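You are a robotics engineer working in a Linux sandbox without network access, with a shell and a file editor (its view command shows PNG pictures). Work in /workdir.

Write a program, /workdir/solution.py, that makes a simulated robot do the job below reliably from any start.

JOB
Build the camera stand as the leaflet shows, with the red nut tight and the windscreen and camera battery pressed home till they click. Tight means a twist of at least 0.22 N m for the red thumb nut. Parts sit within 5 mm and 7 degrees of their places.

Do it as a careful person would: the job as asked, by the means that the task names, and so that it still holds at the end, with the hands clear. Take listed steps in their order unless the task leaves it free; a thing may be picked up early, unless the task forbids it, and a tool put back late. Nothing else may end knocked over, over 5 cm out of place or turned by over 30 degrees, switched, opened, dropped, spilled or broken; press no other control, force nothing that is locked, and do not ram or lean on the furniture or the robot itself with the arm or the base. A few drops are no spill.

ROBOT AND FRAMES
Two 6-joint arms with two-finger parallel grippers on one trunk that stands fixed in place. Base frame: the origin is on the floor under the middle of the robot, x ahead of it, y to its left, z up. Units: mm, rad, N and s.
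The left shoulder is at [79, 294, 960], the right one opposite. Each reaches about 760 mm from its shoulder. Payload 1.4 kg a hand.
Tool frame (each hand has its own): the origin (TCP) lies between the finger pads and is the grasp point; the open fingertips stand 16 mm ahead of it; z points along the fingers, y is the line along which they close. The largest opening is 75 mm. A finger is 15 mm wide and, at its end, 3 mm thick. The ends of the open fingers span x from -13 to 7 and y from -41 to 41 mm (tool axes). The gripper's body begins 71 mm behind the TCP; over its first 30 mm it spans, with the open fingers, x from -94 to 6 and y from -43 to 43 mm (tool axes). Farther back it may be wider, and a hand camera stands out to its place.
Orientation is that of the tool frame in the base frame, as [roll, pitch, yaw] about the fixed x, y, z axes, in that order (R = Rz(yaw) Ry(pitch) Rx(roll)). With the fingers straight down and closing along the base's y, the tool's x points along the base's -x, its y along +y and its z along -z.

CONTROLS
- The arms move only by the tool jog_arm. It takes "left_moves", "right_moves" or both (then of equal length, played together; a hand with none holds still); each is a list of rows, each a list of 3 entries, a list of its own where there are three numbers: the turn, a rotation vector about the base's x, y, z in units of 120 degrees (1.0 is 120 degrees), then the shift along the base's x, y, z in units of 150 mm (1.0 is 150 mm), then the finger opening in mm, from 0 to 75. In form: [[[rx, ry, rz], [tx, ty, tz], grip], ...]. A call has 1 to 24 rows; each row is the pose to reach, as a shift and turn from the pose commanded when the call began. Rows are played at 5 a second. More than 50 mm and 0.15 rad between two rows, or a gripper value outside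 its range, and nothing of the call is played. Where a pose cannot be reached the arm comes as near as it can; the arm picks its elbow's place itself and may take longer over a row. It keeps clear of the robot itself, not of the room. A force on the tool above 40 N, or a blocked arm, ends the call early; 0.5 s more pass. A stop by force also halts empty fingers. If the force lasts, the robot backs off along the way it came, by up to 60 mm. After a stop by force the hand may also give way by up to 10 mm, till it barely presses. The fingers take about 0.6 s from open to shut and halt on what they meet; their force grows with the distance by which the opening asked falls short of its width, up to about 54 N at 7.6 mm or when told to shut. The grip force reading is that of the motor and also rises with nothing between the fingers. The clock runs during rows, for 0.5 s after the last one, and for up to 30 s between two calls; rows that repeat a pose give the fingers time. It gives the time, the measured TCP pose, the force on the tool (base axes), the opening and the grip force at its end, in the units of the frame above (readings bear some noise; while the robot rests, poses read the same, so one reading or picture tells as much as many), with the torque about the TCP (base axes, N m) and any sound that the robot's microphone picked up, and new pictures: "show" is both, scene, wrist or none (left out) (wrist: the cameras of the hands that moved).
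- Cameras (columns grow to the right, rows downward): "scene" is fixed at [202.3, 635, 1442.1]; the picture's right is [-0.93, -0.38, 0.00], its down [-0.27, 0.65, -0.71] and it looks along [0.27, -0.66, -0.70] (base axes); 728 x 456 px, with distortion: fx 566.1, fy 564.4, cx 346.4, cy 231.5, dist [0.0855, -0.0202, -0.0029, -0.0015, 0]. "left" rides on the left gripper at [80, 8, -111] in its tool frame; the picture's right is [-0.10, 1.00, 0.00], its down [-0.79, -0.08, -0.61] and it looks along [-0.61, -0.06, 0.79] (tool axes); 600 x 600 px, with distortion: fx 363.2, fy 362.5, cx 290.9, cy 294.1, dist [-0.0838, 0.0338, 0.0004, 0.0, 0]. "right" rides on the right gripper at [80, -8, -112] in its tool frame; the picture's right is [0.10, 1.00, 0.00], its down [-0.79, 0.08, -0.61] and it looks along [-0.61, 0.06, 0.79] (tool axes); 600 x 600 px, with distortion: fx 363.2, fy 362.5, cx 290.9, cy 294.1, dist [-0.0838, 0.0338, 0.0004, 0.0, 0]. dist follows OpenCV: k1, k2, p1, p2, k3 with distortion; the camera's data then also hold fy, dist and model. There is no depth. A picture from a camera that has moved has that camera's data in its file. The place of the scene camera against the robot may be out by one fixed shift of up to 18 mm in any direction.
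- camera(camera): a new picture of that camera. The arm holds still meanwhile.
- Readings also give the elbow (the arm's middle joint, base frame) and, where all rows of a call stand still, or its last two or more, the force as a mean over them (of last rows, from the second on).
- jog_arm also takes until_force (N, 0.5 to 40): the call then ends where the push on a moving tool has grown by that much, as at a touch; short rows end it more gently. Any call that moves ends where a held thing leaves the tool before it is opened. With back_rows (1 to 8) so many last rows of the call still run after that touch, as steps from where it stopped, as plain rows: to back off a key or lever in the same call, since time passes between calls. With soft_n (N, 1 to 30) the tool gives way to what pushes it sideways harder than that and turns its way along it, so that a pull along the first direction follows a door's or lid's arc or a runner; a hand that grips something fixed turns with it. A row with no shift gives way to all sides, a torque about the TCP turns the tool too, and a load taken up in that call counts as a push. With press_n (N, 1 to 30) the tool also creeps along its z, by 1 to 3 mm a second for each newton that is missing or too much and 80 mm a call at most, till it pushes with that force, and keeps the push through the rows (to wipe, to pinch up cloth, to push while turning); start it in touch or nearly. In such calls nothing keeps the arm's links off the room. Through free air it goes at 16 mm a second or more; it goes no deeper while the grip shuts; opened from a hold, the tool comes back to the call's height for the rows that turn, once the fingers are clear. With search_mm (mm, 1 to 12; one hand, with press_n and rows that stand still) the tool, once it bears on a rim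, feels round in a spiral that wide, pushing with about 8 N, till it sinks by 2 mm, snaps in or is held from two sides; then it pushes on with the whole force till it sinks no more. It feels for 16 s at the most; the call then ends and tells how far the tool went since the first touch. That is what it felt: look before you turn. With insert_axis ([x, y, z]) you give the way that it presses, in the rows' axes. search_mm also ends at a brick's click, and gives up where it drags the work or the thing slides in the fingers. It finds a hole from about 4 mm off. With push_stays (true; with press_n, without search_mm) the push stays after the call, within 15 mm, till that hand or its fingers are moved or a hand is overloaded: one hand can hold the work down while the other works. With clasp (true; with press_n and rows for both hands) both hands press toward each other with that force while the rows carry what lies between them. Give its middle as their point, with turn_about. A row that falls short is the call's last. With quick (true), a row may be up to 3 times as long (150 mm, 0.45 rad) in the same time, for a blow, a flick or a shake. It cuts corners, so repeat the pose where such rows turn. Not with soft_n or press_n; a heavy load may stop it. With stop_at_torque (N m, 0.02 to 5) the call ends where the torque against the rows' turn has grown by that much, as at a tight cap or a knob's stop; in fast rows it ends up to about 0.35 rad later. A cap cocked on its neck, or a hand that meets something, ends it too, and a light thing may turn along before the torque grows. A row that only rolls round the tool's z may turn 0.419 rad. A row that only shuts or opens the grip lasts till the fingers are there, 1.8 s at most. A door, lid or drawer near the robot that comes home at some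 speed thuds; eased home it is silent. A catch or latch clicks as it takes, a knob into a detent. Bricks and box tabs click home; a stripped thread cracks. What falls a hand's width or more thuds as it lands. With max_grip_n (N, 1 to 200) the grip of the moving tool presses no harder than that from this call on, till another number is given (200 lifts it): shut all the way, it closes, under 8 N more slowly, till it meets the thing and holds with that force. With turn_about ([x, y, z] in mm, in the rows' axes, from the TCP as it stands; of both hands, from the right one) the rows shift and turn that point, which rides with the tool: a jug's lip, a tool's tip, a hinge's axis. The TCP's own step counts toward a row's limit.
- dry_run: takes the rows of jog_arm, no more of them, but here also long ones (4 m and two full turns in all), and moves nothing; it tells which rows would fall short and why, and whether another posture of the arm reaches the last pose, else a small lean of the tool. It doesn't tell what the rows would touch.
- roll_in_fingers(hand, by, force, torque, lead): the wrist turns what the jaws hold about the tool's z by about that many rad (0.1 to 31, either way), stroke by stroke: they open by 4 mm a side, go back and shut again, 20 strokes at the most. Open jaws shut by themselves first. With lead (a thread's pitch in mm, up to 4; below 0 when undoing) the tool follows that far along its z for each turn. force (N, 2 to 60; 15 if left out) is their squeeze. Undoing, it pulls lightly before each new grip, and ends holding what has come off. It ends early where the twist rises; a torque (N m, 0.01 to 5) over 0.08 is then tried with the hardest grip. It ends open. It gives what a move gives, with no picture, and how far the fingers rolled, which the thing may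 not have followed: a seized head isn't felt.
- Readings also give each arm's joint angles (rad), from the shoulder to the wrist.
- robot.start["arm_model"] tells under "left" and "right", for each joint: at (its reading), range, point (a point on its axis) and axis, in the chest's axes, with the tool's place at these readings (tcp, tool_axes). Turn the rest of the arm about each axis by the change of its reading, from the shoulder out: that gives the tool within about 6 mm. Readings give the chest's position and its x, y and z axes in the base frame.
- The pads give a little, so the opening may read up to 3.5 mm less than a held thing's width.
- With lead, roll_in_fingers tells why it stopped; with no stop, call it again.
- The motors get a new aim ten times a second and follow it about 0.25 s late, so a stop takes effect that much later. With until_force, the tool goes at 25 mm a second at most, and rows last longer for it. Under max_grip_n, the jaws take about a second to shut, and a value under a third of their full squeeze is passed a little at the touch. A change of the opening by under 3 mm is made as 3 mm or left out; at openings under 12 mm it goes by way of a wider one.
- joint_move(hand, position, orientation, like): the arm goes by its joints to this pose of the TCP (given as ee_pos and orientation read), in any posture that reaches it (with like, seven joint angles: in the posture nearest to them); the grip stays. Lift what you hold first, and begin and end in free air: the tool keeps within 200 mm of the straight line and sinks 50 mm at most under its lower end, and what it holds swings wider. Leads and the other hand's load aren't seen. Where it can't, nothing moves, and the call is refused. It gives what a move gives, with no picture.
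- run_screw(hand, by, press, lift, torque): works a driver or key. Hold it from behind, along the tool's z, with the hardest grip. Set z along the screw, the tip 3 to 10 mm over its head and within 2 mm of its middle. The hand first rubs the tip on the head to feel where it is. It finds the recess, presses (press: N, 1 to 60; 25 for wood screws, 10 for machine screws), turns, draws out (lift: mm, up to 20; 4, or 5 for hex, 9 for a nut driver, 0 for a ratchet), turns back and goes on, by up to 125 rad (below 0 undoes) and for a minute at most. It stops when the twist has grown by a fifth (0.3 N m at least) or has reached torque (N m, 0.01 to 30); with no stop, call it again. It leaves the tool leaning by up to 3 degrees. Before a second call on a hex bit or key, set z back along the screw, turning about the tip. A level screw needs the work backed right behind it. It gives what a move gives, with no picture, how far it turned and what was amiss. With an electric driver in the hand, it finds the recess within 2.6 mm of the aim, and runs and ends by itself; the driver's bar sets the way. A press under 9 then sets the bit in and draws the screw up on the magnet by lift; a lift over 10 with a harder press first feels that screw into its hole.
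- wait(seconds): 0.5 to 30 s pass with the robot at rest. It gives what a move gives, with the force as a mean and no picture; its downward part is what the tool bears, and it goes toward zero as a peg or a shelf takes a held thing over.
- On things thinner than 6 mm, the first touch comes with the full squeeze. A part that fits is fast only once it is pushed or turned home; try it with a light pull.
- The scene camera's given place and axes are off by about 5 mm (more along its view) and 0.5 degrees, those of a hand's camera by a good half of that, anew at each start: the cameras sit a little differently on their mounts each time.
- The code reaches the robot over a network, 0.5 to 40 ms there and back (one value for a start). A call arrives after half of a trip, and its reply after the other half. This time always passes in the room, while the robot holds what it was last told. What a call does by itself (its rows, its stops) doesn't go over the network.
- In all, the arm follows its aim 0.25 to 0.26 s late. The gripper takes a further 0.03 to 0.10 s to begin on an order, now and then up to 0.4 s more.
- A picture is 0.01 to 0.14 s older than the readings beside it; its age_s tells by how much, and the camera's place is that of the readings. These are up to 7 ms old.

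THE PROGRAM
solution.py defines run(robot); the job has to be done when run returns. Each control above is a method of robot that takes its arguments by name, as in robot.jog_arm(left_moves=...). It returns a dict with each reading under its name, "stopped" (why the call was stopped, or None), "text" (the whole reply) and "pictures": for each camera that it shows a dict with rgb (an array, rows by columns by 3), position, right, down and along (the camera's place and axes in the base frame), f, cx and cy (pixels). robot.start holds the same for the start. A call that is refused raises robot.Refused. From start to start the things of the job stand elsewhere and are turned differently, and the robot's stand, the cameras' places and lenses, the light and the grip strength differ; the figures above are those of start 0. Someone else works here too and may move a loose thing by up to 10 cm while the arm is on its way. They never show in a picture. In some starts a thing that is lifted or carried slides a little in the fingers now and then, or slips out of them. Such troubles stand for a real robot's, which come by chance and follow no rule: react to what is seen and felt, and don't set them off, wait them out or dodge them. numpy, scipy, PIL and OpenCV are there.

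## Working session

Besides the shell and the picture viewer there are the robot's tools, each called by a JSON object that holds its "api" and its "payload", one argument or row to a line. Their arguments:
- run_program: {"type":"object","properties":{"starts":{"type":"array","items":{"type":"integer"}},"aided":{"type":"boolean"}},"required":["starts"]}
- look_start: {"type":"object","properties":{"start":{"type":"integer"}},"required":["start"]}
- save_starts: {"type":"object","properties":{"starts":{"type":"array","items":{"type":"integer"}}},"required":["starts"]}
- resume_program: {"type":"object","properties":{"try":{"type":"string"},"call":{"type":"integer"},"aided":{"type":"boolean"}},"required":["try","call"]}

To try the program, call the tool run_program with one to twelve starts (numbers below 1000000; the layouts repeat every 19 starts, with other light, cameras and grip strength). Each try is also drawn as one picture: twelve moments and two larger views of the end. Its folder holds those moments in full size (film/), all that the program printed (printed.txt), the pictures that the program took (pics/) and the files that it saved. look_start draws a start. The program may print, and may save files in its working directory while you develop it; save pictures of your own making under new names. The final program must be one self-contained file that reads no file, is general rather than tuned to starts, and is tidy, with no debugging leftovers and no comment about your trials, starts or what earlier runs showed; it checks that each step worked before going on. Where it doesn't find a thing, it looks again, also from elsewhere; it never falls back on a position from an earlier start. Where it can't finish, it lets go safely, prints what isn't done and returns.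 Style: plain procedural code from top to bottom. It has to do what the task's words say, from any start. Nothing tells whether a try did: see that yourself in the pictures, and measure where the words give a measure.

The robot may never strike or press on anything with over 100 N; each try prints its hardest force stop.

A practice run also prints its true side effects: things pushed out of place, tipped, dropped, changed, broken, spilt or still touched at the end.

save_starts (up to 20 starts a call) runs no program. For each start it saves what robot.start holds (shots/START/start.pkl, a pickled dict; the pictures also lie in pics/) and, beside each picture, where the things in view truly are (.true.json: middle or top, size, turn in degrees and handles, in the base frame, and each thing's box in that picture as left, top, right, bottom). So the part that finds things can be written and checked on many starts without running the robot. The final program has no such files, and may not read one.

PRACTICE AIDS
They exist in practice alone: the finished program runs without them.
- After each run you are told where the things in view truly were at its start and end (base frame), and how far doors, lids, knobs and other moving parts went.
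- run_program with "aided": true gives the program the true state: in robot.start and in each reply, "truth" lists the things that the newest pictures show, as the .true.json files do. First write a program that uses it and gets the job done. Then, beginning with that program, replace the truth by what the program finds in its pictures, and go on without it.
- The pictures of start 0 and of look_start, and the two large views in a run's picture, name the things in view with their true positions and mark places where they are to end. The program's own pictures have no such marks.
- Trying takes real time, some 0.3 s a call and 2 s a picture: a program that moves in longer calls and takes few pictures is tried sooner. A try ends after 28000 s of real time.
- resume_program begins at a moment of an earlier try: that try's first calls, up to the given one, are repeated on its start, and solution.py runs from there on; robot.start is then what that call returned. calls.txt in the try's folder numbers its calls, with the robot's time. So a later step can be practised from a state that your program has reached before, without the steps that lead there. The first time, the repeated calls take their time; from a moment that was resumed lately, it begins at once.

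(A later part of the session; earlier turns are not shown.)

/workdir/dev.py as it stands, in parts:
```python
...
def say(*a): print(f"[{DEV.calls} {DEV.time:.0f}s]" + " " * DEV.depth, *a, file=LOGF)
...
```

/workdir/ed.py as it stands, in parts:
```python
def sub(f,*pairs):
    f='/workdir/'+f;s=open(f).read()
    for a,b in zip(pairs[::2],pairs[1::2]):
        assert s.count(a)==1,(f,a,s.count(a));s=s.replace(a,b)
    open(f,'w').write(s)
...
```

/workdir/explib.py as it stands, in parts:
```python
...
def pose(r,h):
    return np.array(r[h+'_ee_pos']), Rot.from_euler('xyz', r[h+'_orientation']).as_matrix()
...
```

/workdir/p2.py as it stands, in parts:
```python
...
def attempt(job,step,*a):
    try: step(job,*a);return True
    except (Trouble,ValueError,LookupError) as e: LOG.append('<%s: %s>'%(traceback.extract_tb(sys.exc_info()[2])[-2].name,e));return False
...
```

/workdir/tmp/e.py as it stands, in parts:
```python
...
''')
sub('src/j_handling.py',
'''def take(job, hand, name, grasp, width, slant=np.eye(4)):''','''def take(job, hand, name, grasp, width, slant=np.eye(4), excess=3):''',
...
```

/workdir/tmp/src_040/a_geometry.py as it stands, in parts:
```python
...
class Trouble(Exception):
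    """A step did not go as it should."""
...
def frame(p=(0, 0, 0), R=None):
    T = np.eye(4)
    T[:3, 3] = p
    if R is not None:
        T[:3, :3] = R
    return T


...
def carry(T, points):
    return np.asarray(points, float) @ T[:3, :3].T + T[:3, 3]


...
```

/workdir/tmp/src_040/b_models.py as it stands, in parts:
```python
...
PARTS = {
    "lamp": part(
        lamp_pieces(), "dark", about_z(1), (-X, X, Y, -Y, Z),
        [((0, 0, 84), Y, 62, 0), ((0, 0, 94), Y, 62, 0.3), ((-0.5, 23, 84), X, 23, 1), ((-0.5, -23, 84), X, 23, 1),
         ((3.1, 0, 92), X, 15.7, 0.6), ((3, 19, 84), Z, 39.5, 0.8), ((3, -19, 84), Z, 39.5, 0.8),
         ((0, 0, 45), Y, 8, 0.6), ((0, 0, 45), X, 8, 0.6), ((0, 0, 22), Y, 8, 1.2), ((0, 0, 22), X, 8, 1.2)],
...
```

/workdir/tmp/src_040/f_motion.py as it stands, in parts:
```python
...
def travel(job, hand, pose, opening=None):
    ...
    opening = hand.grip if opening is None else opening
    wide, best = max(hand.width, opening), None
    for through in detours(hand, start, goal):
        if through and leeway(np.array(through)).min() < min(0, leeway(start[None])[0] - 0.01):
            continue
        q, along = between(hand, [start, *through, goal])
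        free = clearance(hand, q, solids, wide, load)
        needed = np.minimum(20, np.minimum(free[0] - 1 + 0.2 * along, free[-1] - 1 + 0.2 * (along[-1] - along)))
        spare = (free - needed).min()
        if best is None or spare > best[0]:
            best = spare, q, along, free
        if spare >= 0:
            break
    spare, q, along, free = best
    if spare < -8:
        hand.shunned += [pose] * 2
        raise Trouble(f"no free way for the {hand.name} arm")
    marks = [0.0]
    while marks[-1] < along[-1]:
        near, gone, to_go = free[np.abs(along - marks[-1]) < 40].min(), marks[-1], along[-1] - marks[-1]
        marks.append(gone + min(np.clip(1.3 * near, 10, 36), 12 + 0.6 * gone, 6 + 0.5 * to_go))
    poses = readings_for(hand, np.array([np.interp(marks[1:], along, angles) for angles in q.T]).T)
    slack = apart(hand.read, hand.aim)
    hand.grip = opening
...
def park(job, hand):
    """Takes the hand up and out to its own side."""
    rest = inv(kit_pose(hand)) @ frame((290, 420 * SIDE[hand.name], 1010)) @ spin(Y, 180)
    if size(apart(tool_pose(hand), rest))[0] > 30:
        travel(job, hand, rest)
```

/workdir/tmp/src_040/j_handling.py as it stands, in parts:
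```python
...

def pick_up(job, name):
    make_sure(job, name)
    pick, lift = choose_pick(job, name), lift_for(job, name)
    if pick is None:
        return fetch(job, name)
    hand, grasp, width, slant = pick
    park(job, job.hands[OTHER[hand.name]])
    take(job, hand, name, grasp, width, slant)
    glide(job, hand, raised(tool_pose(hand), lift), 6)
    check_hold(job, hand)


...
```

```bash
cd /workdir && cat src/h_finding.py; cat p2.py; cat p7.py; cat mk.py
```

```text
# ---------------------------------------------------------------- finding the parts

WORK_AREA = (-200, 225, -480, 480)
LOOKOUTS = ((130, -100), (130, 130), (-110, 0), (-110, 200), (-120, -200), (40, 300), (40, -300), (-100, 380),
            (-100, -380), (170, -330))
LOW_THINGS = solid([box(-330, 330, -450, 450, 0, 70)])
HUES = {"red": (-6, 20), "orange": (-53, 15), "yellow": (-78, 13), "blue": (138, 25)}
PAST_THE_EDGE = box(-600, -186, -900, 900, -60, TABLE_TOP)
PLAIN = {"silver": 75, "white": 151}  # These are told from what lies round them, within so many pixels.
RESTING, HINTED = (3, 3, 2, 5, 5, 8), (1.5, 1.5, 2, 2, 2, 3)


def colour_map(V, colour):
    """From 1 where the picture has this colour to -1 where it has not."""
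    if colour not in V.maps:
        r, g, b = np.log((V.rgb + 4) / (V.white + 4).astype(np.float32)).transpose(2, 0, 1)
        strength, light = np.hypot(r - g, b - g), np.maximum(np.maximum(r, g), b)
        if colour in HUES:
            hue, width = HUES[colour]
            off_hue = np.abs(np.degrees(np.arctan2(b - g, r - g)) - hue)
            value = np.minimum((strength - 0.33) / 0.1, (width - off_hue) / 6)
        elif colour == "dark":
            value = np.minimum((-0.45 - light) / 0.15, (0.3 - strength) / 0.08)
        elif colour == "light":
            value = np.maximum((light + 0.6) / 0.12, (strength - 0.17) / 0.06)
        else:
            plate = region(V, KIT.pieces[2]) > 0
            usual = cv2.medianBlur(np.clip(80 * light * ~plate + 160, 0, 255).astype(np.uint8), PLAIN[colour])
            odd = light - (usual - 160.0) / 80
            odd = np.maximum(np.abs(odd) if colour == "silver" else odd,
                             cv2.medianBlur(np.uint8(100 * np.minimum(strength, 2)), 75) / 300)
            value = np.minimum((np.where(plate, (light + 0.95) / 3, odd) - 0.1) / 0.06, (0.25 - strength) / 0.08)
        V.maps[colour] = np.clip(value, -1, 1).astype(np.float32)
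    return V.maps[colour]


def outline(V, piece, pose):
    """The outline of a convex piece in the picture, or None."""
    corners = np.vstack([piece["low"], piece["high"]]) if "low" in piece else piece["edges"][:, 0]
    points = carry(inv(lens_pose(V)) @ pose, corners)
    points = points[points[:, 2] > 20]
    return cv2.convexHull(np.round(project(V, points)).astype(np.int32)) if len(points) > 2 else None


def region(V, piece):
    """1 where the picture shows a large fixed piece, else 0."""
    edge = np.concatenate([np.linspace(a, b, 12) for a, b in piece["edges"][:, :2]])
    image, polygon = np.zeros(V.rgb.shape[:2], np.float32), outline(V, dict(edges=edge[:, None]), np.eye(4))
    return image if polygon is None else cv2.fillConvexPoly(image, polygon, 1)


def unexplained(V, colour, others):
    """1 where the picture may show a part of this colour, 0 where something known stands."""
    mask = np.ones(V.rgb.shape[:2], np.float32)
    if colour not in HUES:
        plate = region(V, KIT.pieces[2])
        mask = (1 - region(V, PAST_THE_EDGE)) * (1 - region(V, LEAFLET.pieces[0])) * (1 - plate)
        mask = np.maximum(mask, cv2.erode(plate, np.ones((3, 3))) if colour in PLAIN else region(V, KIT.pieces[0]))
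    known = [(p, np.eye(4)) for p in KIT.pieces[3:]]
    for piece, pose in known + [(p, body_pose(V, b)) for b in V.robot + others for p in b.shape.pieces]:
        polygon = outline(V, piece, pose) if "planes" in piece else None
        if polygon is not None:
            cv2.fillConvexPoly(mask, polygon, 0)
    return cv2.erode(mask, np.ones((5, 5)))


def figure(V, S, pose):
    """The part as the view would show it: 1 for its colour, 2 for its patch; and where that cut-out lies."""
    eye = carry(inv(pose), lens_pose(V)[:3, 3])
    polygons = [(outline(V, p, pose), 1 if "planes" in p else 2) for p in S.pieces if p.get("colour") == S.colour
                or p.get("colour") == S.patch and (unit(eye - p["edges"][:, 0]) * p["edges"][:, 2]).sum(1).max() > 0.15]
    if any(polygon is None for polygon, _ in polygons):
        return None, None
    x, y, width, height = cv2.boundingRect(np.vstack([polygon for polygon, _ in polygons]))
    if max(width, height) > 900:
        return None, None
    drawing = np.zeros((height, width), np.uint8)
    for polygon, value in polygons:
        cv2.fillConvexPoly(drawing, polygon - (x, y), value)
    return drawing, np.array([x, y])


def cut_out(image, corner, shape_):
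    return cv2.warpAffine(image, np.c_[np.eye(2), -corner], shape_[::-1], flags=cv2.INTER_NEAREST)


def colour_match(V, S, pose, mask):
    """For the part's body and its patch, the area (mm2) of the right colour less the rest; and the whole area."""
    drawing, corner = figure(V, S, pose)
    if drawing is None:
        return 0.0, 0.0, 0.0
    weight = cut_out(mask, corner, drawing.shape) * (np.linalg.norm(
        carry(pose, S.middle) - lens_pose(V)[:3, 3]) / V.lens[0, 0]) ** 2
    return *((cut_out(colour_map(V, colour), corner, drawing.shape) * weight)[drawing == value].sum()
             for value, colour in ((1, S.colour), (2, S.patch))), weight[drawing > 0].sum()


def seeds(S, views, masks):
    """The places with most of the part's colour, each with the view that shows it best."""
    grid = level_grid(WORK_AREA, 5, carry(S.rests[0], S.core)[2])
    flat = grid.reshape(-1, 3)
    maps = [(sample(cv2.GaussianBlur((colour_map(V, S.colour) + 0.7) * mask, (0, 0), 9), pixels(V, flat))
             * in_sight(V, flat, [])).reshape(grid.shape[:2]) for V, mask in zip(views, masks)]
    total = np.sum(maps, 0) * ~within(TRAY_AREA, grid, -10) * np.where(grid[..., 0] > BOARD[1], 0.6, 1)
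    for _ in range(5):
        k = np.unravel_index(total.argmax(), total.shape)
        if total[k] < 0.25:
            return
        total[np.linalg.norm(grid - grid[k], axis=2) < 45] = 0
        yield grid[k], int(np.argmax([m[k] / np.linalg.norm(lens_pose(V)[:3, 3] - grid[k]) ** 0.3
                                      for m, V in zip(maps, views)]))


def guesses(S, V, mask, seed):
    """For each side that the part can lie on, the ways in which its outline best covers its colour near a seed."""
    evidence, level, spot, kept = colour_map(V, S.colour) * mask, float(ground(seed)), pixels(V, seed), []
    patch = np.maximum(evidence, colour_map(V, S.patch) * mask * 0.5)
    for rest in S.rests:
        found = []
        for yaw in range(0, 360, 10):
            pose = spin(Z, yaw) @ rest
            core = carry(pose, S.core)
            drawing, corner = figure(V, S, frame(on_level(V, spot, level + core[2])[0] - core) @ pose)
            if drawing is None:
                continue
            pad = max(drawing.shape) * 2 // 3
            window = np.add(drawing.shape, 2 * pad).tolist()
            stencils = ((np.float32(drawing == 1), evidence), (np.float32(drawing == 2), patch))
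            match = sum(cv2.matchTemplate(cut_out(image, corner - pad, window), stencil, cv2.TM_CCORR)
                        for stencil, image in stencils if stencil.any())
            _, score, _, shift = cv2.minMaxLoc(match)
            there = on_level(V, spot + shift - pad, level + core[2])[0]
            found.append((score, frame(there - core + (ground(there) - level) * Z) @ pose))
        best = []
        for score, pose in sorted(found, key=lambda f: -f[0]):
            if len(best) < 4 and all(differ(S, pose, T, 15, 35) for _, T in best):
                best.append((score, pose))
        kept += best
    return [pose for score, pose in kept if score > 0.4 * max(score for score, _ in kept)]


def nearest_turn(S, pose, aim):
    """Of the poses in which the part looks as in this one, the one turned most like aim."""
    best = max((pose @ T for T in S.turns), key=lambda T: np.trace(T[:3, :3].T @ aim[:3, :3]))
    if S.round:
        D = best[:3, :3].T @ aim[:3, :3]
        best = best @ spin(Z, np.degrees(np.arctan2(D[1, 0] - D[0, 1], D[0, 0] + D[1, 1])))
    return best


def offset(S, pose, aim):
    """How many mm and degrees a part is from where it should be."""
    pose = nearest_turn(S, pose, aim)
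    return np.linalg.norm(carry(pose, S.middle) - carry(aim, S.middle)), size(apart(pose, aim))[1]


def twins(S, pose):
    """The other poses in which the part's coloured body fills the same room."""
    found = [pose]
    for T in S.twins:
        if all(differ(S, pose @ T, other, 6, 25) for other in found) and carry(pose @ T, S.corners)[:, 2].min() > -15:
            found.append(pose @ T)
    return found[1:]


def jostled(S, pose, seed):
    """Some poses near to this one."""
    core = frame(carry(pose, S.core))
    steps = np.random.default_rng(seed).normal(size=(6, 6)) * [4, 4, 4, 0.1 + 0.08 * seed, 0.1 + 0.08 * seed, 0.2]
    return [nudge(core, step) @ inv(core) @ pose for step in steps]


def differ(S, A, B, mm, degrees):
    shift, angle = offset(S, A, B)
    return shift > mm or angle > degrees


def grounded(S, pose):
    """The pose, raised if need be till no corner lies under the ground."""
    corners = carry(pose, S.corners)
    return raised(pose, np.clip((ground(corners, -3) - corners[:, 2]).max(), 0, 4))


def is_borne(S, pose, others):
    """Whether a part could stay at this pose: it rests on something and cuts into nothing but a hole's walls."""
    points = carry(pose, S.skin)
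    gaps = np.min([distance(F, points) for F in FIXTURES]
                  + [distance(b.shape, carry(inv(b.pose), points)) for b in others], 0)
    cuts = (points[:, 2] - ground(points, -3)).min() < -3 or gaps.min() < -3 and abs(pose[2, 2]) < 0.95
    feet = points[np.minimum(gaps, points[:, 2] - ground(points, 3)) < 3, :2].astype(np.float32)
    return not cuts and len(feet) > 0 and cv2.pointPolygonTest(cv2.convexHull(feet), carry(pose, S.core)[:2], True) > -6


def hollow_match(V, S, pose, others):
    """For a part that is open at the bottom only: from 1 if the end in view fits that to -1 if it does not."""
    facing = unit(carry(inv(pose), lens_pose(V)[:3, 3]) - S.middle)[2]
    end = np.vstack([ring(radius, 24, 2 * S.middle[2] * (facing > 0)) for radius in range(1, 11)])
    blockers = [(b.shape, body_pose(V, b), 1) for b in [*V.robot, *others, body(KIT, np.eye(4))]]
    clear = in_sight(V, carry(pose, end), blockers)
    if abs(facing) < 0.45 or clear.mean() < 0.7:
        return 0
    light = np.log(sample(V.rgb, pixels(V, carry(pose, end[clear])))[:, 0] + 4)
    slope = np.c_[end[clear, :2], np.ones(len(light))]
    uneven = np.std(light - slope @ np.linalg.lstsq(slope, light, rcond=None)[0])
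    return -np.sign(facing) * np.clip(2 * np.log(uneven / 0.105 + 1e-3), -1, 1)


def rate(S, pose, views, masks, others, spread=RESTING):
    """Fits a guess to the views that show it and tells how well it agrees with them."""
    used = [k for k, V in enumerate(views) if in_sight(V, carry(pose, S.skin[::20]), [
        (b.shape, body_pose(V, b), 0) for b in V.robot]).mean() > 0.3]
    b = body(S, pose, spread=spread)
    b.score, b.share, b.match, b.patch, b.area, b.seen, b.borne = -np.inf, 0, 0, 0, 0, 0, False
    if used:
        settle([copy(views[k]) for k in used], [b], (4, 3, 3, 2, 1.5, 1, 1), [body(KIT, np.eye(4)), *others])
        match, b.patch, b.area = np.sum([colour_match(views[k], S, b.pose, masks[k]) for k in used], 0)
        usual_poses = [np.eye(4)] + [S.rests[0] @ T for T in S.turns]
        usual = any(np.abs(T[2, :3] - b.pose[2, :3]).max() < 0.5 for T in usual_poses)
        b.match, b.pose = (match + b.patch) / max(b.area, 1), grounded(S, b.pose)
        b.borne = is_borne(S, b.pose, others)
        b.score = (b.met - 0.38 * b.seen + match / (40 if S.colour in PLAIN else 12) + b.patch / 12
                   + (10 + 0.02 * b.seen) * (int(usual) + 2 * int(b.borne)))
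    return b


def plausible(b):
    if distance(LEAFLET, carry(b.pose, b.shape.middle)[None])[0] < -3:
        return False
    if b.shape.colour in PLAIN:
        return (b.patch >= 0 and (b.area > 300 or b.spread == HINTED)
                and (b.seen > 50 and b.share > 0.68 if b.borne else b.seen > 150 and b.share > 0.85))
    return b.seen > 30 and any(b.share > share and b.match > match
                               for share, match in ((0.55, 0.25), (0.72, -0.3), (0.88, -0.6)))


def search(job, name, views, hints=()):
    """All the ways in which the views allow the part to lie, the best first."""
    S, others = PARTS[name], things_as_seen(job, [], (name,))
    masks = [unexplained(V, S.colour, others) for V in views]

    def rated(poses, spread=RESTING):
        return sorted((rate(S, pose, views, masks, others, spread) for pose in poses), key=lambda b: -b.score)

    def improved(b):
        for again in range(3):
            if b.share > 0.4 and (b.share < 0.75 or not b.borne):
                b = max(b, *rated(jostled(S, b.pose, again)), key=lambda b: b.score)
        return b

    found = rated(hints, HINTED)
    found += map(improved, found[:1])
    for seed, k in seeds(S, views, masks):
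        if any(plausible(b) and b.share > 0.72 and b.borne for b in found):
            break
        first = rated(guesses(S, views[k], masks[k], seed))
        for b in map(improved, first[:3]):
            found += [b, *rated(twins(S, b.pose))]
        found += first[3:]
    found = sorted(filter(plausible, found), key=lambda b: -b.score)
    return [b for k, b in enumerate(found) if all(differ(S, b.pose, o.pose, 6, 25) for o in found[:k])]


def holder_poses(S):
    return [frame(S.holder[:3]) @ T for T in about_z(4 if len(S.turns) == 1 else 1)] if S.holder else []


def adopt(job, name, found):
    """Enters a part at its likeliest pose, along with the rival poses."""
    S, best = PARTS[name], found[0]
    job.things[name] = body(S, best.pose)
    job.things[name].rivals = ([(0, best.pose @ T) for T in flat_turns(2 * S.middle[2])[::2]] if S.hollow else
                               [(b.score, b.pose) for b in found])


def hunt(job, name, views=()):
    """Looks for a part where it was last seen and then all over the table, and makes sure from a second side."""
    if name in job.things:
        forget(job, name)
    S, views, hints, spots = PARTS[name], list(views), holder_poses(PARTS[name]), [np.r_[spot, 50] for spot in LOOKOUTS]
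    if name in job.lost:
        last = carry(job.lost[name], S.middle)
        hints += [job.lost[name], raised(job.lost[name], ground(last) - carry(job.lost[name], S.corners)[:, 2].min())]
        spots = [np.r_[last[:2], min(last[2], 50)], *sorted(spots, key=lambda spot: np.linalg.norm(spot - last))]
        if is_due(job, name) and np.linalg.norm((last - carry(seat_of(job, name), S.middle))[:2]) < 40:
            hints += [raised(seat_of(job, name), height) @ spin(axis, lean) for height in np.arange(0, S.rim + 4, 5)
                      for axis, lean in ((X, 0), (X, 8), (X, -8), (Y, 8), (Y, -8))]
            spots.insert(0, carry(seat_of(job, name), S.middle))
    for spot in spots:
        job.things["unknown"] = body(LOW_THINGS, np.eye(4))
        try:
            views.append(look_at(job, square(20, 20, spot[2], spot), (300, 350, 400, 250),
                                 from_above if spot[2] <= 50 else aslant))
            found = search(job, name, views, hints)
            if found:
                adopt(job, name, found)
                sight = unit(lens_pose(views[-1])[:3, 3] - carry(found[0].pose, S.middle))
                views.append(look_at(job, carry(found[0].pose, S.skin[::40]), (250, 300, 350),
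                                     lambda back: aslant(back) + 3 * np.abs(back @ sight - 0.75), (name,)))
                found = search(job, name, views, [b.pose for b in found[:3]] + hints)
                if found:
                    return adopt(job, name, found)
        except Trouble as trouble:
            print(f"while looking for the {name}: {trouble}")
        finally:
            del job.things["unknown"]
        job.things.pop(name, None)
    raise Trouble(f"the {name} is not to be found")
"""python p2.py FIRST LAST : the planner alone on random layouts (perfect arms and eyes)"""
import os; os.environ['OMP_NUM_THREADS']=os.environ['OPENBLAS_NUM_THREADS']='1'
import lib,sys,time,lay,pickle,traceback
from lib import *
from st import tilt_of
cv2.setNumThreads(1)
ZONES=dict(lamp=(55,190,-200,110),arm=(-60,125,170,375),camera=(-170,-30,-200,110),nut=(-172,60,-165,200),windscreen=(-175,25,-190,155),battery=(-145,175,-400,-170))
def layout(seed):
    rng=np.random.default_rng(seed);kit=lay.KITS[int(rng.integers(19))];things={}
    for n in ('post','microphone','diffuser'): things[n]=holder_poses(PARTS[n])[0]
    fixed=[(S,np.eye(4)) for S in FIXTURES];plate=[(solid([KIT.pieces[2]]),np.eye(4))]
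    for n,z in ZONES.items():
        S=PARTS[n]
        for k in range(2000):
            rest=S.rests[int(rng.choice(3,p=(.6,.3,.1))) if n=='lamp' else 0]
            T=frame((rng.uniform(*z[:2]),rng.uniform(*z[2:]),0))@spin(Z,rng.uniform(0,360))@rest
            P=carry(T,S.skin);g=ground(P)
            if g.max()>0 or (g.min()<g.max() and ground(carry(T,S.core),-6)<0): continue
            T=raised(T,g.max());P=carry(T,S.skin)
            if room(P,fixed,floor=False)>1 and room(P,plate+[(LEAFLET,np.eye(4)),(TRAY,np.eye(4))],floor=False)>6 and room(P,[(PARTS[m].__dict__ and PARTS[m],U) for m,U in things.items()],floor=False)>14 and P[:,0].min()+kit[0]>205: break
        things[n]=T
    return kit,things
def fake(kit,things):
    hands={}
    for n in HANDS:
        h=hands[n]=SimpleNamespace(name=n,errors=USUAL_ERRORS,doubt=np.diag(ERROR_SIZES**2),kit=frame((*kit,745)),mount=frame((80,8*SIDE[n],-111))@spin(Y,-37.7)@spin(Z,90),white=None,grip=75,load=None,width=75,shunned=[],held_width=0,leans=False,force=np.zeros(3))
        h.read=frame((290,420*SIDE[n],1010))@spin(Y,180);h.q=h.q_seen=backward(n,h.read)[0];h.aim=h.read
    return SimpleNamespace(robot=SimpleNamespace(Refused=KeyboardInterrupt),hands=hands,things={n:body(PARTS[n],T) for n,T in things.items()},heard='',done=set(),lost={},fast=set())
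LOG=[];W=[0]
def play(job,hand,poses,may_stop=False,**o):
    hand.aim=hand.read=poses[-1];hand.q=backward(hand.name,hand.read)[0];hand.width=hand.grip or (hand.held_width if hand.load else W[0]);return False
def observe(job,hands,spreads): return [],{n:SimpleNamespace(good=True,hidden=False) for n in spreads}
def sink(job,hand,home): glide(job,hand,raised(home,PARTS[hand.load].slack));return 0
def inspect(job,hands,name): job.things[name].pose=seat_of(job,name);job.fast.add(name) if PARTS[name].clicks else 0
def hunt(job,name,views=()):
    b=job.things[name];job.things['unknown']=body(LOW_THINGS,np.eye(4))
    try: look_at(job,square(20,20,30,b.pose[:2,3]),(300,350,400,250),from_above)
    finally: del job.things['unknown']
_take=take
def take(job,hand,name,grasp,width,slant=np.eye(4),excess=3):
    W[0]=width;LOG.append('%s%s'%('H' if job.things[name].hand else 'p','!%d'%width if excess>3 else '' if np.allclose(slant,np.eye(4)) else '~'));_take(job,hand,name,grasp,width,slant)
def attempt(job,step,*a):
    try: step(job,*a);return True
    except (Trouble,ValueError,LookupError) as e: LOG.append('<%s: %s>'%(traceback.extract_tb(sys.exc_info()[2])[-2].name,e));return False
for f in (play,observe,sink,inspect,hunt,take,attempt): setattr(lib,f.__name__,f)
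lib.look=lambda job,hand,V=None:None;lib.screw_down=lambda job:widest_stroke(job)
def sim(job,only=None):
    for n,S in PARTS.items():
        if hasattr(S,'grasps'):
            if not hasattr(S,'costs0'): S.costs0=S.grasps.costs.copy()
            S.grasps.costs=S.costs0.copy()
        else: S.costs0=grasps_of(S).costs.copy()
        LOG.append(' '+n[:3]+':' if not only or n in only else '');at=carry(job.things[n].pose,S.middle)
        if (only and n not in only) or not any(attempt(job,mount,n,t) for t in range(4)):
            if not only or n in only: LOG.append('FAIL at %s'%at.round())
            job.things[n]=body(S,seat_of(job,n));job.done.add(n)
            for h in job.hands.values():
                h.load=None;h.grip=75;play(job,h,[frame((290,420*SIDE[h.name],1010))@spin(Y,180)])
if __name__=='__main__':
    for seed in (map(int,sys.argv[1].split(',')) if sys.argv[2]=='-' else range(int(sys.argv[1]),int(sys.argv[2]))):
        t=time.time();kit,things=pickle.load(open(f"tmp/lay/{seed}.pkl","rb"));LOG.clear();sim(fake(kit,things),sys.argv[3:]);print(seed,kit,''.join(LOG),'%.0fs'%(time.time()-t),flush=True)
import sys; sys.path.insert(0,'/workdir')
from p2 import *
_travel=lib.travel
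def travel(job,hand,pose,opening=None):
    try: return _travel(job,hand,pose,opening)
    except Trouble:
        start,goal=posture(hand),postures_for(hand,pose)[0];solids,load=obstacles(job,hand),load_skin(job,hand);w=max(hand.width,hand.grip if opening is None else opening)
        print(hand.name,hand.load,'from',tilt_of(tool_pose(hand)),start.round(1),'to',tilt_of(pose),goal.round(1),'other',tool_pose(job.hands[OTHER[hand.name]])[:3,3].round())
        names=['fix']*len(FIXTURES)+['leaflet','tray','shelf']+[n for n,b in job.things.items() if b.hand!=hand.name]+['ogrip','olinks']
        for tag,q in (('start',start),('goal',goal)):
            c=[clearance(hand,q[None],[s],w,load)[0] for s in solids];print('  ',tag,[(names[k],round(float(c[k]),1)) for k in np.argsort(c)[:2]])
        res=[]
        for th in detours(hand,start,goal):
            if th and leeway(np.array(th)).min()<min(0,leeway(start[None])[0]-.01): continue
            q,al=between(hand,[start,*th,goal]);fr=clearance(hand,q,solids,w,load);nd=np.minimum(20,np.minimum(fr[0]-1+.2*al,fr[-1]-1+.2*(al[-1]-al)));k=(fr-nd).argmin();res.append(((fr-nd)[k],al[k],al[-1],fr[k],q[k]))
        r=max(res,key=lambda r:r[0]);c=[clearance(hand,r[4][None],[s],w,load)[0] for s in solids];print('   best',np.round(r[:4]),names[int(np.argmin(c))],len(res))
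        raise
lib.travel=travel
for seed,n in eval(sys.argv[1]):
    kit,things=pickle.load(open(f'tmp/lay/{seed}.pkl','rb'));LOG.clear();sim(fake(kit,things),[n]);print(seed,''.join(LOG),flush=True)
"""python mk.py [stop=NAME] [from=RUN:NAME] [add=file]  -> solution.py (practice build) and lib.py"""
import sys,glob,base64,pickle
o=dict(a.split('=') for a in sys.argv[1:])
src=''.join(open(f).read() for f in sorted(glob.glob('src/*.py')));open('lib.py','w').write(src)
if 'final' in o: open('solution.py','w').write(src);sys.exit()
s=src+open('dev.py').read()
if 'stop' in o: s+=f'STOP_AFTER={o["stop"]!r}\n'
if 'from' in o:
    run,name=o['from'].split(':');f=glob.glob(f'runs/{run}*/state_{name}.pkl')[0];d=open(f,'rb').read()
    s+=f'STATE={base64.b64encode(d)!r}\nFROM={name!r}\n';print('resume',f.split('/')[1],'call',pickle.loads(d)['calls'])
if 'add' in o: s+=open(o['add']).read()
open('solution.py','w').write(s);compile(s,'solution.py','exec')
```

```bash
cd /workdir && cat dev.py | head -120; cat ed.py; cat pinch.py; cat lg
```

```text
# ======== practice only ========
import pickle, time, traceback, os, base64, sys
np.set_printoptions(precision=1, suppress=True, linewidth=220)
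LOGF = open("log.txt", "w", buffering=1)
DEV = SimpleNamespace(calls=0, time=0, job=None, n=0, depth=0, views=[], last=None)
def say(*a): print(f"[{DEV.calls} {DEV.time:.0f}s]" + " " * DEV.depth, *a, file=LOGF)
def short(s): return "(%.1f %.1f %.1f|%.1f %.1f %.1f)" % (*s[:3], *np.degrees(s[3:6]))
class Spy:
    def __init__(s, robot): s.r = robot; s.start = robot.start; s.Refused = robot.Refused
    def __getattr__(s, k):
        f = getattr(s.r, k)
        def g(**kw):
            r = f(**kw); DEV.calls += 1; DEV.time = r.get("time", DEV.time); DEV.last = r
            if k != "camera":
                extra = [l for l in r["text"].split("\n") if not l.startswith(("left_", "right_", "chest", "time", "left joints", "right joints"))]
                opts = {a: b for a, b in kw.items() if not a.endswith("_moves")}
                h = "left" if "left_moves" in kw or kw.get("hand") == "left" else "right"
                if extra or r["stopped"]:
                    say("   >", k, h, opts, "F", r.get(h + "_wrist_force"), "T", r.get(h + "_wrist_torque"), "w", r.get(h + "_width"), r.get(h + "_gripper_force"), "|", extra)
            return r
        return g
def traced(name, tell):
    f = globals()[name]
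    def g(*a, **k):
        say(name, tell(*a, **k)); DEV.depth += 0
        try: return f(*a, **k)
        finally: DEV.depth -= 1
    globals()[name] = g
def tilt_of(T): return "p%s tilt%.0f az%.0f" % (T[:3, 3], np.degrees(np.arccos(-T[2, 2])), np.degrees(np.arctan2(T[1, 2], T[0, 2])))
traced("take", lambda job, hand, name, grasp, width, slant=np.eye(4), excess=3: f"{name} {hand.name} w{width}{' PINCH' * (excess > 3)} slant{np.degrees(rotvec(slant)).round()}{slant[2, 3]:.0f} {tilt_of(place_of(job, job.things[name]) @ grasp)} grasp {grasp[:3, 3]} {grasp[:3, 2]}")
traced("put_in", lambda job, name: f"{name} {tilt_of(seat_of(job, name) @ inv(job.things[name].pose))}")
traced("set_down", lambda job, hand, pose: f"{pose[:3, 3]}")
traced("hand_over", lambda job, giver, grasp, width, meeting: f"{tilt_of(meeting @ inv(job.things[giver.load].pose))}")
traced("let_go", lambda job, hand: f"F {hand.force} slack {short(apart(hand.read, hand.aim))}")
_play = play
PLAYS = open("plays.pkl", "wb")
def play(job, hand, poses, *a, **k):
    try: return _play(job, hand, poses, *a, **k)
    finally:
        pickle.dump(dict(call=DEV.calls, hand=hand.name, aim=hand.aim, last=poses[-1], read=hand.read, force=hand.force, torque=hand.torque, load=hand.load, width=hand.width,
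                         joints=DEV.last.get(hand.name + "_joint angles"), still=len(poses) > 1 and np.allclose(poses[-1], poses[-2])), PLAYS); PLAYS.flush()
_view = view
def view(picture, hand):
    V = _view(picture, hand); V.raw = picture["rgb"]; V.pic = {k: v for k, v in picture.items() if k != "rgb"}
    return V
def draw(V, items, centre, half, px=260):
    c = pixels(V, np.array(centre, float)); hw = half * 363 / np.linalg.norm(lens_pose(V)[:3, 3] - centre); sc = px / (2 * hw)
    up = pixels(V, np.array(centre, float) + Z) - c; a = np.degrees(np.arctan2(up[0], -up[1]))
    A = cv2.getRotationMatrix2D((float(c[0]), float(c[1])), a, sc); A[:, 2] += px / 2 - c
    im = cv2.warpAffine((255 * (V.raw[:, :, ::-1] / 255.) ** 0.7).astype(np.uint8), A, (px, px), flags=cv2.INTER_CUBIC)
    for S, T in items:
        i = edges_in_sight(V, S, T, [(o.shape, body_pose(V, o), 1) for o in V.robot])[::2]
        for u in pixels(V, carry(T, S.P[i])) @ A[:, :2].T + A[:, 2]: cv2.circle(im, (int(u[0] * 8), int(u[1] * 8)), 4, (255, 0, 255), -1, cv2.LINE_AA, 3)
    return im
def keep_view(V, job, tag):
    DEV.n += 1
    things = {n: (b.hand, b.pose, place_of(job, b)) for n, b in job.things.items() if n in PARTS}
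    pickle.dump(dict(pic=dict(V.pic, rgb=cv2.imencode(".png", V.raw)[1]), hand=V.hand, tool=V.tool, mount=V.mount, doubt=V.doubt, things=things, white=V.white, tag=tag,
                     robot=[(o.hand, o.pose, [(p["low"], p["high"]) for p in o.shape.pieces]) for o in V.robot]), open("v%03d.pkl" % DEV.n, "wb"))
_observe = observe
def observe(job, hands, spreads):
    before = [tool_pose(h) for h in hands]
    views, bodies = _observe(job, hands, spreads)
    ims = []
    for V in views:
        keep_view(V, job, list(spreads))
        poses = [(b.shape, next(W.tool for W in views if W.hand == b.hand) @ b.pose if b.hand else b.pose) for b in bodies.values()][::-1]
        S, T = poses[0]
        ims.append(draw(V, poses, carry(T, S.middle) if len(views) == 1 else (T[:3, 3] * 2 + carry(T, S.middle)) / 3, min(S.radius + 15, 60)))
    cv2.imwrite("o%03d.jpg" % DEV.n, np.hstack(ims))
    say(f"o{DEV.n:03d}", " ".join(f"{V.hand[0]} kit{V.share:.2f} {short(apart(T, V.tool))}" for V, T in zip(views, before)), " ".join(f"{n} {b.share:.2f}/{b.seen} {short(b.went)}" for n, b in bodies.items()))
    return views, bodies
_misfit = misfit
def misfit(job, hands, name, height):
    pose, step = _misfit(job, hands, name, height); say("misfit", height, short(step), "F", hands[0].force); return pose, step
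_home_in = home_in
def home_in(job, hand, pose, tip, **k):
    c = DEV.calls; _home_in(job, hand, pose, tip, **k); say("home_in", DEV.calls - c, short(apart(tool_pose(hand) @ frame(tip), pose @ frame(tip))))
_sink = sink
def sink(job, hand, home):
    c = DEV.calls; r = _sink(job, hand, home); say("sink", DEV.calls - c, "reached %.1f" % r, short(apart(home, tool_pose(hand))), "F", hand.force); return r
_leaning = leaning
def leaning(hand, pose, tip, force):
    if force: say("  lean", force, "tip", carry(tool_pose(hand), tip), "F", hand.force)
    return _leaning(hand, pose, tip, force)
_twist_on = twist_on
def twist_on(hand):
    t = _twist_on(hand); say("  twist %.2f w %.1f" % (t, hand.width)); return t
traced("press_home", lambda job, name: name)
traced("hunt", lambda job, name, views=(): name)
traced("put_aside", lambda job, hand: hand.load)
_adopt = adopt
def adopt(job, name, found):
    _adopt(job, name, found); b = found[0]; say("  adopt", name, carry(b.pose, b.shape.middle), "up", b.pose[2, :3], "%.2f %.2f %d" % (b.share, b.match, b.seen), [round(float(b.score)) for b in found[:3]])
_look_at = look_at
def look_at(job, points, *a):
    V = _look_at(job, points, *a); keep_view(V, job, "look_at"); say("  look_at v%03d" % DEV.n, V.hand, points.mean(0), "kit %.2f" % V.share); return V
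def attempt(job, step, *arguments):
    try:
        step(job, *arguments); return True
    except (Trouble, job.robot.Refused, ValueError, LookupError, cv2.error) as trouble:
        say("TROUBLE", *[f"{f.name}:{f.lineno}" for f in traceback.extract_tb(sys.exc_info()[2]) if f.name != "g"][1:], repr(trouble)); print(f"[{DEV.calls}] {trouble}"[:110]); return False
_hollow_match = hollow_match; DEV.hollow = []
def hollow_match(V, S, pose, others):
    h = _hollow_match(V, S, pose, others); DEV.hollow.append(round(float(h), 1)); return h
_make_sure = make_sure
def make_sure(job, name):
    b = job.things[name]; r = [round(float(s)) for s, _ in b.rivals]; T = b.pose; c = DEV.calls; _make_sure(job, name); say("make_sure", name, r, DEV.hollow, "calls", DEV.calls - c, "changed", differ(b.shape, T, b.pose, 6, 25))
traced("shake", lambda job, hand, tip, radius: f"{radius} slack {short(apart(hand.read, hand.aim))} F {hand.force}")
def snapshot(job, tag):
    state = dict(hands=job.hands, things={n: {k: v for k, v in vars(b).items() if k != "shape"} for n, b in job.things.items() if n in PARTS}, calls=DEV.calls, n=DEV.n,
                 more={k: v for k, v in vars(job).items() if k not in ("robot", "hands", "things", "views")})
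    pickle.dump(state, open(f"state_{tag}.pkl", "wb")); say("STATE", tag, DEV.calls)
_mount = mount
def mount(job, name, tries):
    snapshot(job, name + (str(tries) if tries else "")); _mount(job, name, tries + RESUMED.pop(name, 0))
    say("DONE", name, "offset %.1f mm %.1f deg" % offset(PARTS[name], job.things[name].pose, seat_of(job, name)))
    if name == STOP_AFTER: raise SystemExit
def sub(f,*pairs):
    f='/workdir/'+f;s=open(f).read()
    for a,b in zip(pairs[::2],pairs[1::2]):
        assert s.count(a)==1,(f,a,s.count(a));s=s.replace(a,b)
    open(f,'w').write(s)
def cut(f,a,b,new):
    f='/workdir/'+f;s=open(f).read();i=s.index(a);j=s.index(b,i) if b else len(s);open(f,'w').write(s[:i]+new+s[j:])

# practice test: the first pick of the lamp is made by a crude pinch
_choose_pick2, _pinches2, FORCED = choose_pick, pinches, {"lamp"}
def choose_pick(job, name):
    if name in FORCED and lift_for(job, name) == FREE_LIFT:
        FORCED.discard(name); return None
    return _choose_pick2(job, name)
def pinches(S, pose, count):
    tools, w, a = _pinches2(S, pose, count); odd = int(abs(DEV.job.robot.start["left_ee_pos"][0] * 10)) % 3
    keep = (a > 28) & (w < 10) if odd else (a > 18) & (w > 10)
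    return tools[keep], w[keep], a[keep]
#!/bin/bash
# lg RUN [pattern] : short log
for d in /workdir/runs/$1*/; do echo "== $(basename $d)"; grep -E "${2:-TROUBLE|DONE|END|hunt|hand_over|set_down|put_aside|shake|press_home|Error|heard}" $d/log.txt | cut -c1-${W:-170}; done
```

```bash
cd /workdir && sed -n 120,200p dev.py && python - <<'E'
from ed import *
sub('src/f_motion.py',
"""        spare = (free - needed).min()
        if best is None or spare > best[0]:
            best = spare, q, along, free
        if spare >= 0:
            break
    spare, q, along, free = best
    if spare < -8:
""","""        spare = (free - needed).min() - 100 * (free < np.minimum(needed - 8, 7)).any()
        if best is None or spare > best[0]:
            best = spare, q, along, free
        if spare >= 0:
            break
    spare, q, along, free = best
    if spare < -100:
""")
sub('src/j_handling.py','def pick_up(job, name):\n','def pick_up(job, name):\n    """Lifts a part with the grasp that leads best to its seat, or else fetches it out to where that can be done."""\n')
E
python mk.py && python lint.py; tail -30 tmp/p2a.txt | cut -c1-220
```

```text
    if name == STOP_AFTER: raise SystemExit
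RESUMED = {}
_search = search
def search(job, name, views, hints=()):
    if not DEV.views: DEV.views = list(views)
    return _search(job, name, views, hints)
_survey = survey
def survey(job):
    DEV.job = job
    if STATE is None:
        DEV.views = []; _survey(job); views = DEV.views
        for V in views: keep_view(V, job, "survey")
        say("survey", " ".join("%.2f" % V.share for V in views), "missing", [n for n in PARTS if n not in job.things])
        return views
    st = pickle.loads(base64.b64decode(STATE))
    job.hands = st["hands"]; job.things = {n: SimpleNamespace(shape=PARTS[n], **d) for n, d in st["things"].items()}; vars(job).update(st["more"]); DEV.calls = st["calls"]; DEV.n = st["n"]
    if FROM[-1].isdigit(): RESUMED[FROM[:-1]] = int(FROM[-1])
_run = run
def run(robot):
    t = time.time()
    try: _run(Spy(robot)); snapshot(DEV.job, 'end')
    except SystemExit: snapshot(DEV.job, 'end')
    except Exception:
        say(*[f"{f.name}:{f.lineno}" for f in traceback.extract_tb(sys.exc_info()[2])], repr(sys.exc_info()[1])); print(repr(sys.exc_info()[1]))
        if DEV.job: snapshot(DEV.job, "end")
    say("END real %.0f s" % (time.time() - t))
STATE, FROM, STOP_AFTER = None, None, None
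unused global run
attrs never read set()
no docstring []
10 (498, 100)  lam:p~p dif:p mic:p win:p pos:p arm:pp nut:p cam:p bat:p 27s
11 (498, 100)  lam:p~H dif:p mic:p win:p pos:p arm:p nut:p cam:p bat:p 24s
12 (448, 50)  lam:pH dif:p mic:p win:p pos:p arm:p nut:p cam:pp bat:p~ 27s
13 (448, -50)  lam:pH dif:p mic:p win:p pos:p arm:p nut:p cam:p bat:p 24s
14 (498, 100)  lam:<pick_up: no grasp leads the lamp to its place><pick_up: no grasp leads the lamp to its place><pick_up: no grasp leads the lamp to its place><pick_up: no grasp leads the lamp to its place>FAIL at [169.
15 (448, -50)  lam:pH dif:p mic:p win:p pos:p arm:pp nut:p cam:p bat:p~ 27s
16 (498, 0)  lam:<pick_up: no grasp leads the lamp to its place><pick_up: no grasp leads the lamp to its place><pick_up: no grasp leads the lamp to its place><pick_up: no grasp leads the lamp to its place>FAIL at [145. -
17 (498, 100)  lam:pH dif:p mic:p win:pp pos:p arm:pp nut:p cam:p bat:p 83s
18 (448, 0)  lam:pH dif:p mic:p win:p pos:p arm:p nut:p cam:p bat:p 21s
19 (448, 50)  lam:pH dif:p mic:p win:p pos:p arm:p nut:p cam:p bat:pp 45s
20 (448, 0)  lam:pH dif:p mic:p win:p pos:p arm:p nut:p cam:p bat:p<set_down: no free way for the right arm><set_down: no free way for the right arm>p 48s
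21 (498, -50)  lam:pp dif:p mic:p win:p pos:p arm:p~p nut:p cam:p bat:p 37s
22 (498, 100)  lam:pp dif:p mic:p win:p pos:p arm:p nut:p cam:p bat:p 31s
23 (498, 0)  lam:p~ dif:p mic:p win:p pos:p arm:pH nut:p cam:pp bat:p 32s
24 (448, 100)  lam:pH dif:p mic:p win:p pos:p arm:p nut:p cam:p bat:pp 62s
25 (448, 150)  lam:p dif:p mic:p win:p pos:p arm:p nut:p cam:p bat:p 24s
26 (448, 0)  lam:p~H dif:p mic:p win:p pos:p arm:pp nut:p cam:pp bat:pp 49s
27 (498, 0)  lam:pH dif:p mic:p win:p pos:p arm:p nut:p cam:pp bat:p 28s
28 (398, 50)  lam:pH dif:p mic:p win:p pos:p arm:pp nut:p cam:p bat:pp 51s
29 (448, -50)  lam:pH dif:p mic:p win:p pos:p arm:pp nut:p cam:pp bat:p 42s
30 (498, 100)  lam:p~p dif:p mic:p win:p pos:p arm:p nut:p cam:p bat:p 31s
31 (498, 0)  lam:pH dif:p mic:p win:p pos:p arm:pp nut:p cam:p bat:p 32s
32 (448, 0)  lam:p dif:p mic:p win:p pos:p arm:pp nut:p cam:p bat:p 33s
33 (448, 0)  lam:pH dif:p mic:p win:p~ pos:p arm:p nut:p cam:p bat:p 35s
34 (448, 0)  lam:pH dif:p mic:p win:p pos:p arm:pp nut:p cam:pp bat:p 39s
35 (448, 0)  lam:pH dif:p mic:p win:pp pos:p arm:p~ nut:p cam:p bat:p 97s
36 (448, 100)  lam:pH dif:p mic:p win:p pos:p arm:pp nut:p cam:p~ bat:p~ 33s
37 (448, 100)  lam:p~H dif:p mic:p win:p pos:p arm:p nut:p cam:p bat:p 38s
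38 (448, 50)  lam:pH dif:p mic:p win:p pos:p arm:p nut:p cam:p bat:p 27s
39 (498, 0)  lam:pH dif:p mic:p win:pp pos:p arm:p~ nut:p cam:p bat:p~p 86s
```

```bash
cd /workdir && python - <<'E'
from ed import *
sub('src/f_motion.py',
"""        spare = (free - needed).min() - 100 * (free < np.minimum(needed - 8, 7)).any()
        if best is None or spare > best[0]:
            best = spare, q, along, free
        if spare >= 0:
            break
    spare, q, along, free = best
    if spare < -100:
        hand.shunned += [pose] * 2
        raise Trouble(f"no free way for the {hand.name} arm")
""","""        spare = (free - needed).min()
        if (free > np.minimum(needed - 8, 7)).all() and (best is None or spare > best[0]):
            best = spare, q, along, free
        if spare >= 0:
            break
    if best is None:
        hand.shunned += [pose] * 2
        raise Trouble(f"no free way for the {hand.name} arm")
    _, q, along, free = best
""")
E
cat > hold.py <<'E'

# practice test: the battery is first put into its holder, then all is surveyed afresh
_survey3 = survey
def survey(job):
    global fit_mount
    _survey3(job)
    S = PARTS["battery"]; old = dict(vars(S))
    vars(S).update(base="kit", seat=frame((-90, -250, 0)), depth=10, rim=10, clicks=False, push=4, slack=0)
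    for tries in range(3):
        if attempt(job, _mount, "battery", tries): break
    say("HELD", carry(job.things["battery"].pose, S.middle), job.things["battery"].pose[2, :3])
    vars(S).update(old); job.done.clear(); job.things.clear(); job.lost.clear()
    for hand in job.hands.values(): park(job, hand); hand.shunned = []
    fit_mount = lambda hand, V: None
    _survey3(job)
E
python mk.py add=hold.py && python lint.py
(python p2.py 40 70 > tmp/p2a.txt 2>&1 &) ; sleep 1; echo started
```

```text
unused global run
attrs never read set()
no docstring []
started
```

{"api": "run_program", "payload": {
  "starts": [86,87,88,89]
}}

```text
start 86: the program ran to its end; ended at 1459 s after 610 calls; force stops 0; side effects: none; picture: runs/041_start86/film.png
truly, at the start (base frame, mm): silver post middle [603.0, 175.0, 839.0], turned -90.0 degrees; blue camera arm middle [545.0, 308.0, 755.0], turned 39.0 degrees; black camera middle [355.0, 22.0, 774.0], turned -31.0 degrees; small lamp middle [629.0, -94.0, 757.0], turned -28.0 degrees; white diffuser middle [528.0, -255.0, 770.0], turned -90.0 degrees; silver microphone middle [618.0, -270.0, 789.0], turned -90.0 degrees; red thumb nut middle [455.0, 154.0, 756.0], turned -32.0 degrees; yellow camera battery middle [557.0, -272.0, 751.0], turned -179.0 degrees; orange windscreen middle [343.0, -166.0, 759.0], turned 153.0 degrees
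truly, at the end (base frame, mm): silver post middle [559.0, 2.0, 847.0], turned -90.0 degrees; blue camera arm middle [512.0, 2.0, 923.0], turned -90.0 degrees; black camera middle [355.0, 23.0, 774.0], turned -31.0 degrees; small lamp middle [559.0, 78.0, 805.0], turned -90.0 degrees; white diffuser middle [553.0, 78.0, 845.0], turned -90.0 degrees; silver microphone middle [560.0, -74.0, 797.0], turned -89.0 degrees; red thumb nut middle [557.0, 2.0, 939.0], turned 8.0 degrees; yellow camera battery middle [408.0, -249.0, 761.0], turned -89.0 degrees; orange windscreen middle [560.0, -74.0, 836.0], turned 166.0 degrees
[339] the nut does not show in the left hand
[404] the nut does not enter its seat
[481] the nut does not enter its seat
[511] the nut does not come tight
[575] the nut does not sit in its place
[597] the nut does not sit in its place
[607] the nut is not where it was
[607] giving up on the nut
Not done: nut, camera, battery

start 87: the program ran to its end; ended at 586 s after 169 calls; force stops 0; side effects: none; picture: runs/041_start87/film.png
truly, at the start (base frame, mm): silver post middle [553.0, 225.0, 839.0], turned -90.0 degrees; blue camera arm middle [559.0, 321.0, 755.0], turned 32.0 degrees; black camera middle [358.0, -115.0, 776.0], turned -90.0 degrees; small lamp middle [596.0, -117.0, 757.0], turned 179.0 degrees; white diffuser middle [478.0, -205.0, 770.0], turned -90.0 degrees; silver microphone middle [568.0, -220.0, 789.0], turned -90.0 degrees; red thumb nut middle [497.0, 200.0, 756.0], turned 76.0 degrees; yellow camera battery middle [429.0, -294.0, 746.0], turned -158.0 degrees; orange windscreen middle [276.0, 48.0, 757.0], turned -135.0 degrees
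truly, at the end (base frame, mm): silver post middle [553.0, 225.0, 839.0], turned -90.0 degrees; blue camera arm middle [559.0, 321.0, 755.0], turned 32.0 degrees; black camera middle [360.0, -113.0, 776.0], turned -78.0 degrees; small lamp middle [414.0, 19.0, 765.0], turned 90.0 degrees; white diffuser middle [478.0, -205.0, 770.0], turned -90.0 degrees; silver microphone middle [568.0, -220.0, 789.0], turned -90.0 degrees; red thumb nut middle [497.0, 200.0, 756.0], turned 76.0 degrees; yellow camera battery middle [359.0, -200.0, 761.0], turned 90.0 degrees; orange windscreen middle [276.0, 48.0, 757.0], turned -135.0 degrees
[77] the lamp is not where it was
[90] the right hand did not get hold of the lamp
[114] the lamp is not where it was
[125] the lamp is not where it was
[144] the lamp is not where it was
[155] the lamp is not where it was
[166] the lamp is not where it was
[166] giving up on the lamp
Not done: lamp, diffuser, microphone, windscreen, post, arm, nut, camera, battery

start 88: the program ran to its end; ended at 835 s after 225 calls; force stops 5, the hardest at 44 N; side effects: rig lamp is still touched; picture: runs/041_start88/film.png
truly, at the start (base frame, mm): silver post middle [503.0, 225.0, 839.0], turned -90.0 degrees; blue camera arm middle [398.0, 335.0, 755.0], turned 9.0 degrees; black camera middle [246.0, -10.0, 774.0], turned -141.0 degrees; small lamp middle [508.0, -55.0, 776.0], turned -30.0 degrees; white diffuser middle [428.0, -205.0, 770.0], turned -90.0 degrees; silver microphone middle [518.0, -220.0, 789.0], turned -90.0 degrees; red thumb nut middle [279.0, 202.0, 756.0], turned 75.0 degrees; yellow camera battery middle [263.0, -133.0, 751.0], turned -70.0 degrees; orange windscreen middle [226.0,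 -71.0, 757.0], turned -137.0 degrees; stand plate middle [398.0, 50.0, 767.0], turned -90.0 degrees; grey kit board middle [408.0, 50.0, 755.0], turned -90.0 degrees; stand leaflet middle [698.0, 11.0, 873.0], turned -88.0 degrees
truly, at the end (base frame, mm): silver post middle [503.0, 225.0, 839.0], turned -90.0 degrees; blue camera arm middle [398.0, 335.0, 755.0], turned 9.0 degrees; black camera middle [246.0, -10.0, 774.0], turned -141.0 degrees; small lamp middle [331.0, -374.0, 974.0], turned 9.0 degrees; white diffuser middle [428.0, -205.0, 770.0], turned -90.0 degrees; silver microphone middle [518.0, -220.0, 789.0], turned -90.0 degrees; red thumb nut middle [279.0, 202.0, 756.0], turned 75.0 degrees; yellow camera battery middle [309.0, -199.0, 761.0], turned -89.0 degrees; orange windscreen middle [223.0, -68.0, 757.0], turned -139.0 degrees
[33] the battery is not where it was
[45] the battery is not where it was
[134] the left hand did not get hold of the lamp
[150] the left hand did not get hold of the lamp
[191] the lamp does not show in the right hand
[196] the lamp does not show in the right hand
[199] the right arm was stopped: stopped in row 11 (right hand): the force on the tool passed its limit at 42 
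[204] the lamp does not show in the right hand
[206] the right arm was stopped: stopped in row 6 (right hand): the force on the tool passed its limit at 42 N
[211] the lamp does not show in the right hand
[213] the right arm was stopped: stopped in row 5 (right hand): the force on the tool passed its limit at 43 N
[218] the lamp does not show in the right hand
[220] the right arm was stopped: stopped in row 4 (right hand): the force on the tool passed its limit at 44 N
[220] giving up on the lamp
[224] the right arm was stopped: stopped in row 4 (right hand): the force on the tool passed its limit at 40 N
Not done: lamp, diffuser, microphone, windscreen, post, arm, nut, camera, battery

start 89: the program ran to its end; ended at 306 s after 97 calls; force stops 0; side effects: none; picture: runs/041_start89/film.png
truly, at the start (base frame, mm): silver post middle [603.0, 125.0, 839.0], turned -90.0 degrees; blue camera arm middle [464.0, 147.0, 755.0], turned -103.0 degrees; black camera middle [354.0, -7.0, 774.0], turned -121.0 degrees; small lamp middle [567.0, -206.0, 756.0], turned -175.0 degrees; white diffuser middle [528.0, -305.0, 770.0], turned -90.0 degrees; silver microphone middle [618.0, -320.0, 789.0], turned -90.0 degrees; red thumb nut middle [330.0, -142.0, 754.0], turned 84.0 degrees; yellow camera battery middle [448.0, -375.0, 748.0], turned 73.0 degrees; orange windscreen middle [468.0, -191.0, 759.0], turned -13.0 degrees; stand plate middle [498.0, -50.0, 767.0], turned -90.0 degrees; grey kit board middle [508.0, -50.0, 755.0], turned -90.0 degrees
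truly, at the end (base frame, mm): silver post middle [603.0, 125.0, 839.0], turned -90.0 degrees; blue camera arm middle [464.0, 147.0, 755.0], turned -103.0 degrees; black camera middle [354.0, -7.0, 774.0], turned -121.0 degrees; small lamp middle [567.0, -206.0, 756.0], turned -175.0 degrees; white diffuser middle [528.0, -305.0, 770.0], turned -90.0 degrees; silver microphone middle [618.0, -320.0, 789.0], turned -90.0 degrees; red thumb nut middle [330.0, -142.0, 754.0], turned 84.0 degrees; yellow camera battery middle [409.0, -299.0, 761.0], turned 90.0 degrees; orange windscreen middle [468.0, -191.0, 759.0], turned -13.0 degrees
[94] the stand plate is not to be found
Not done: lamp, diffuser, microphone, windscreen, post, arm, nut, camera, battery
```

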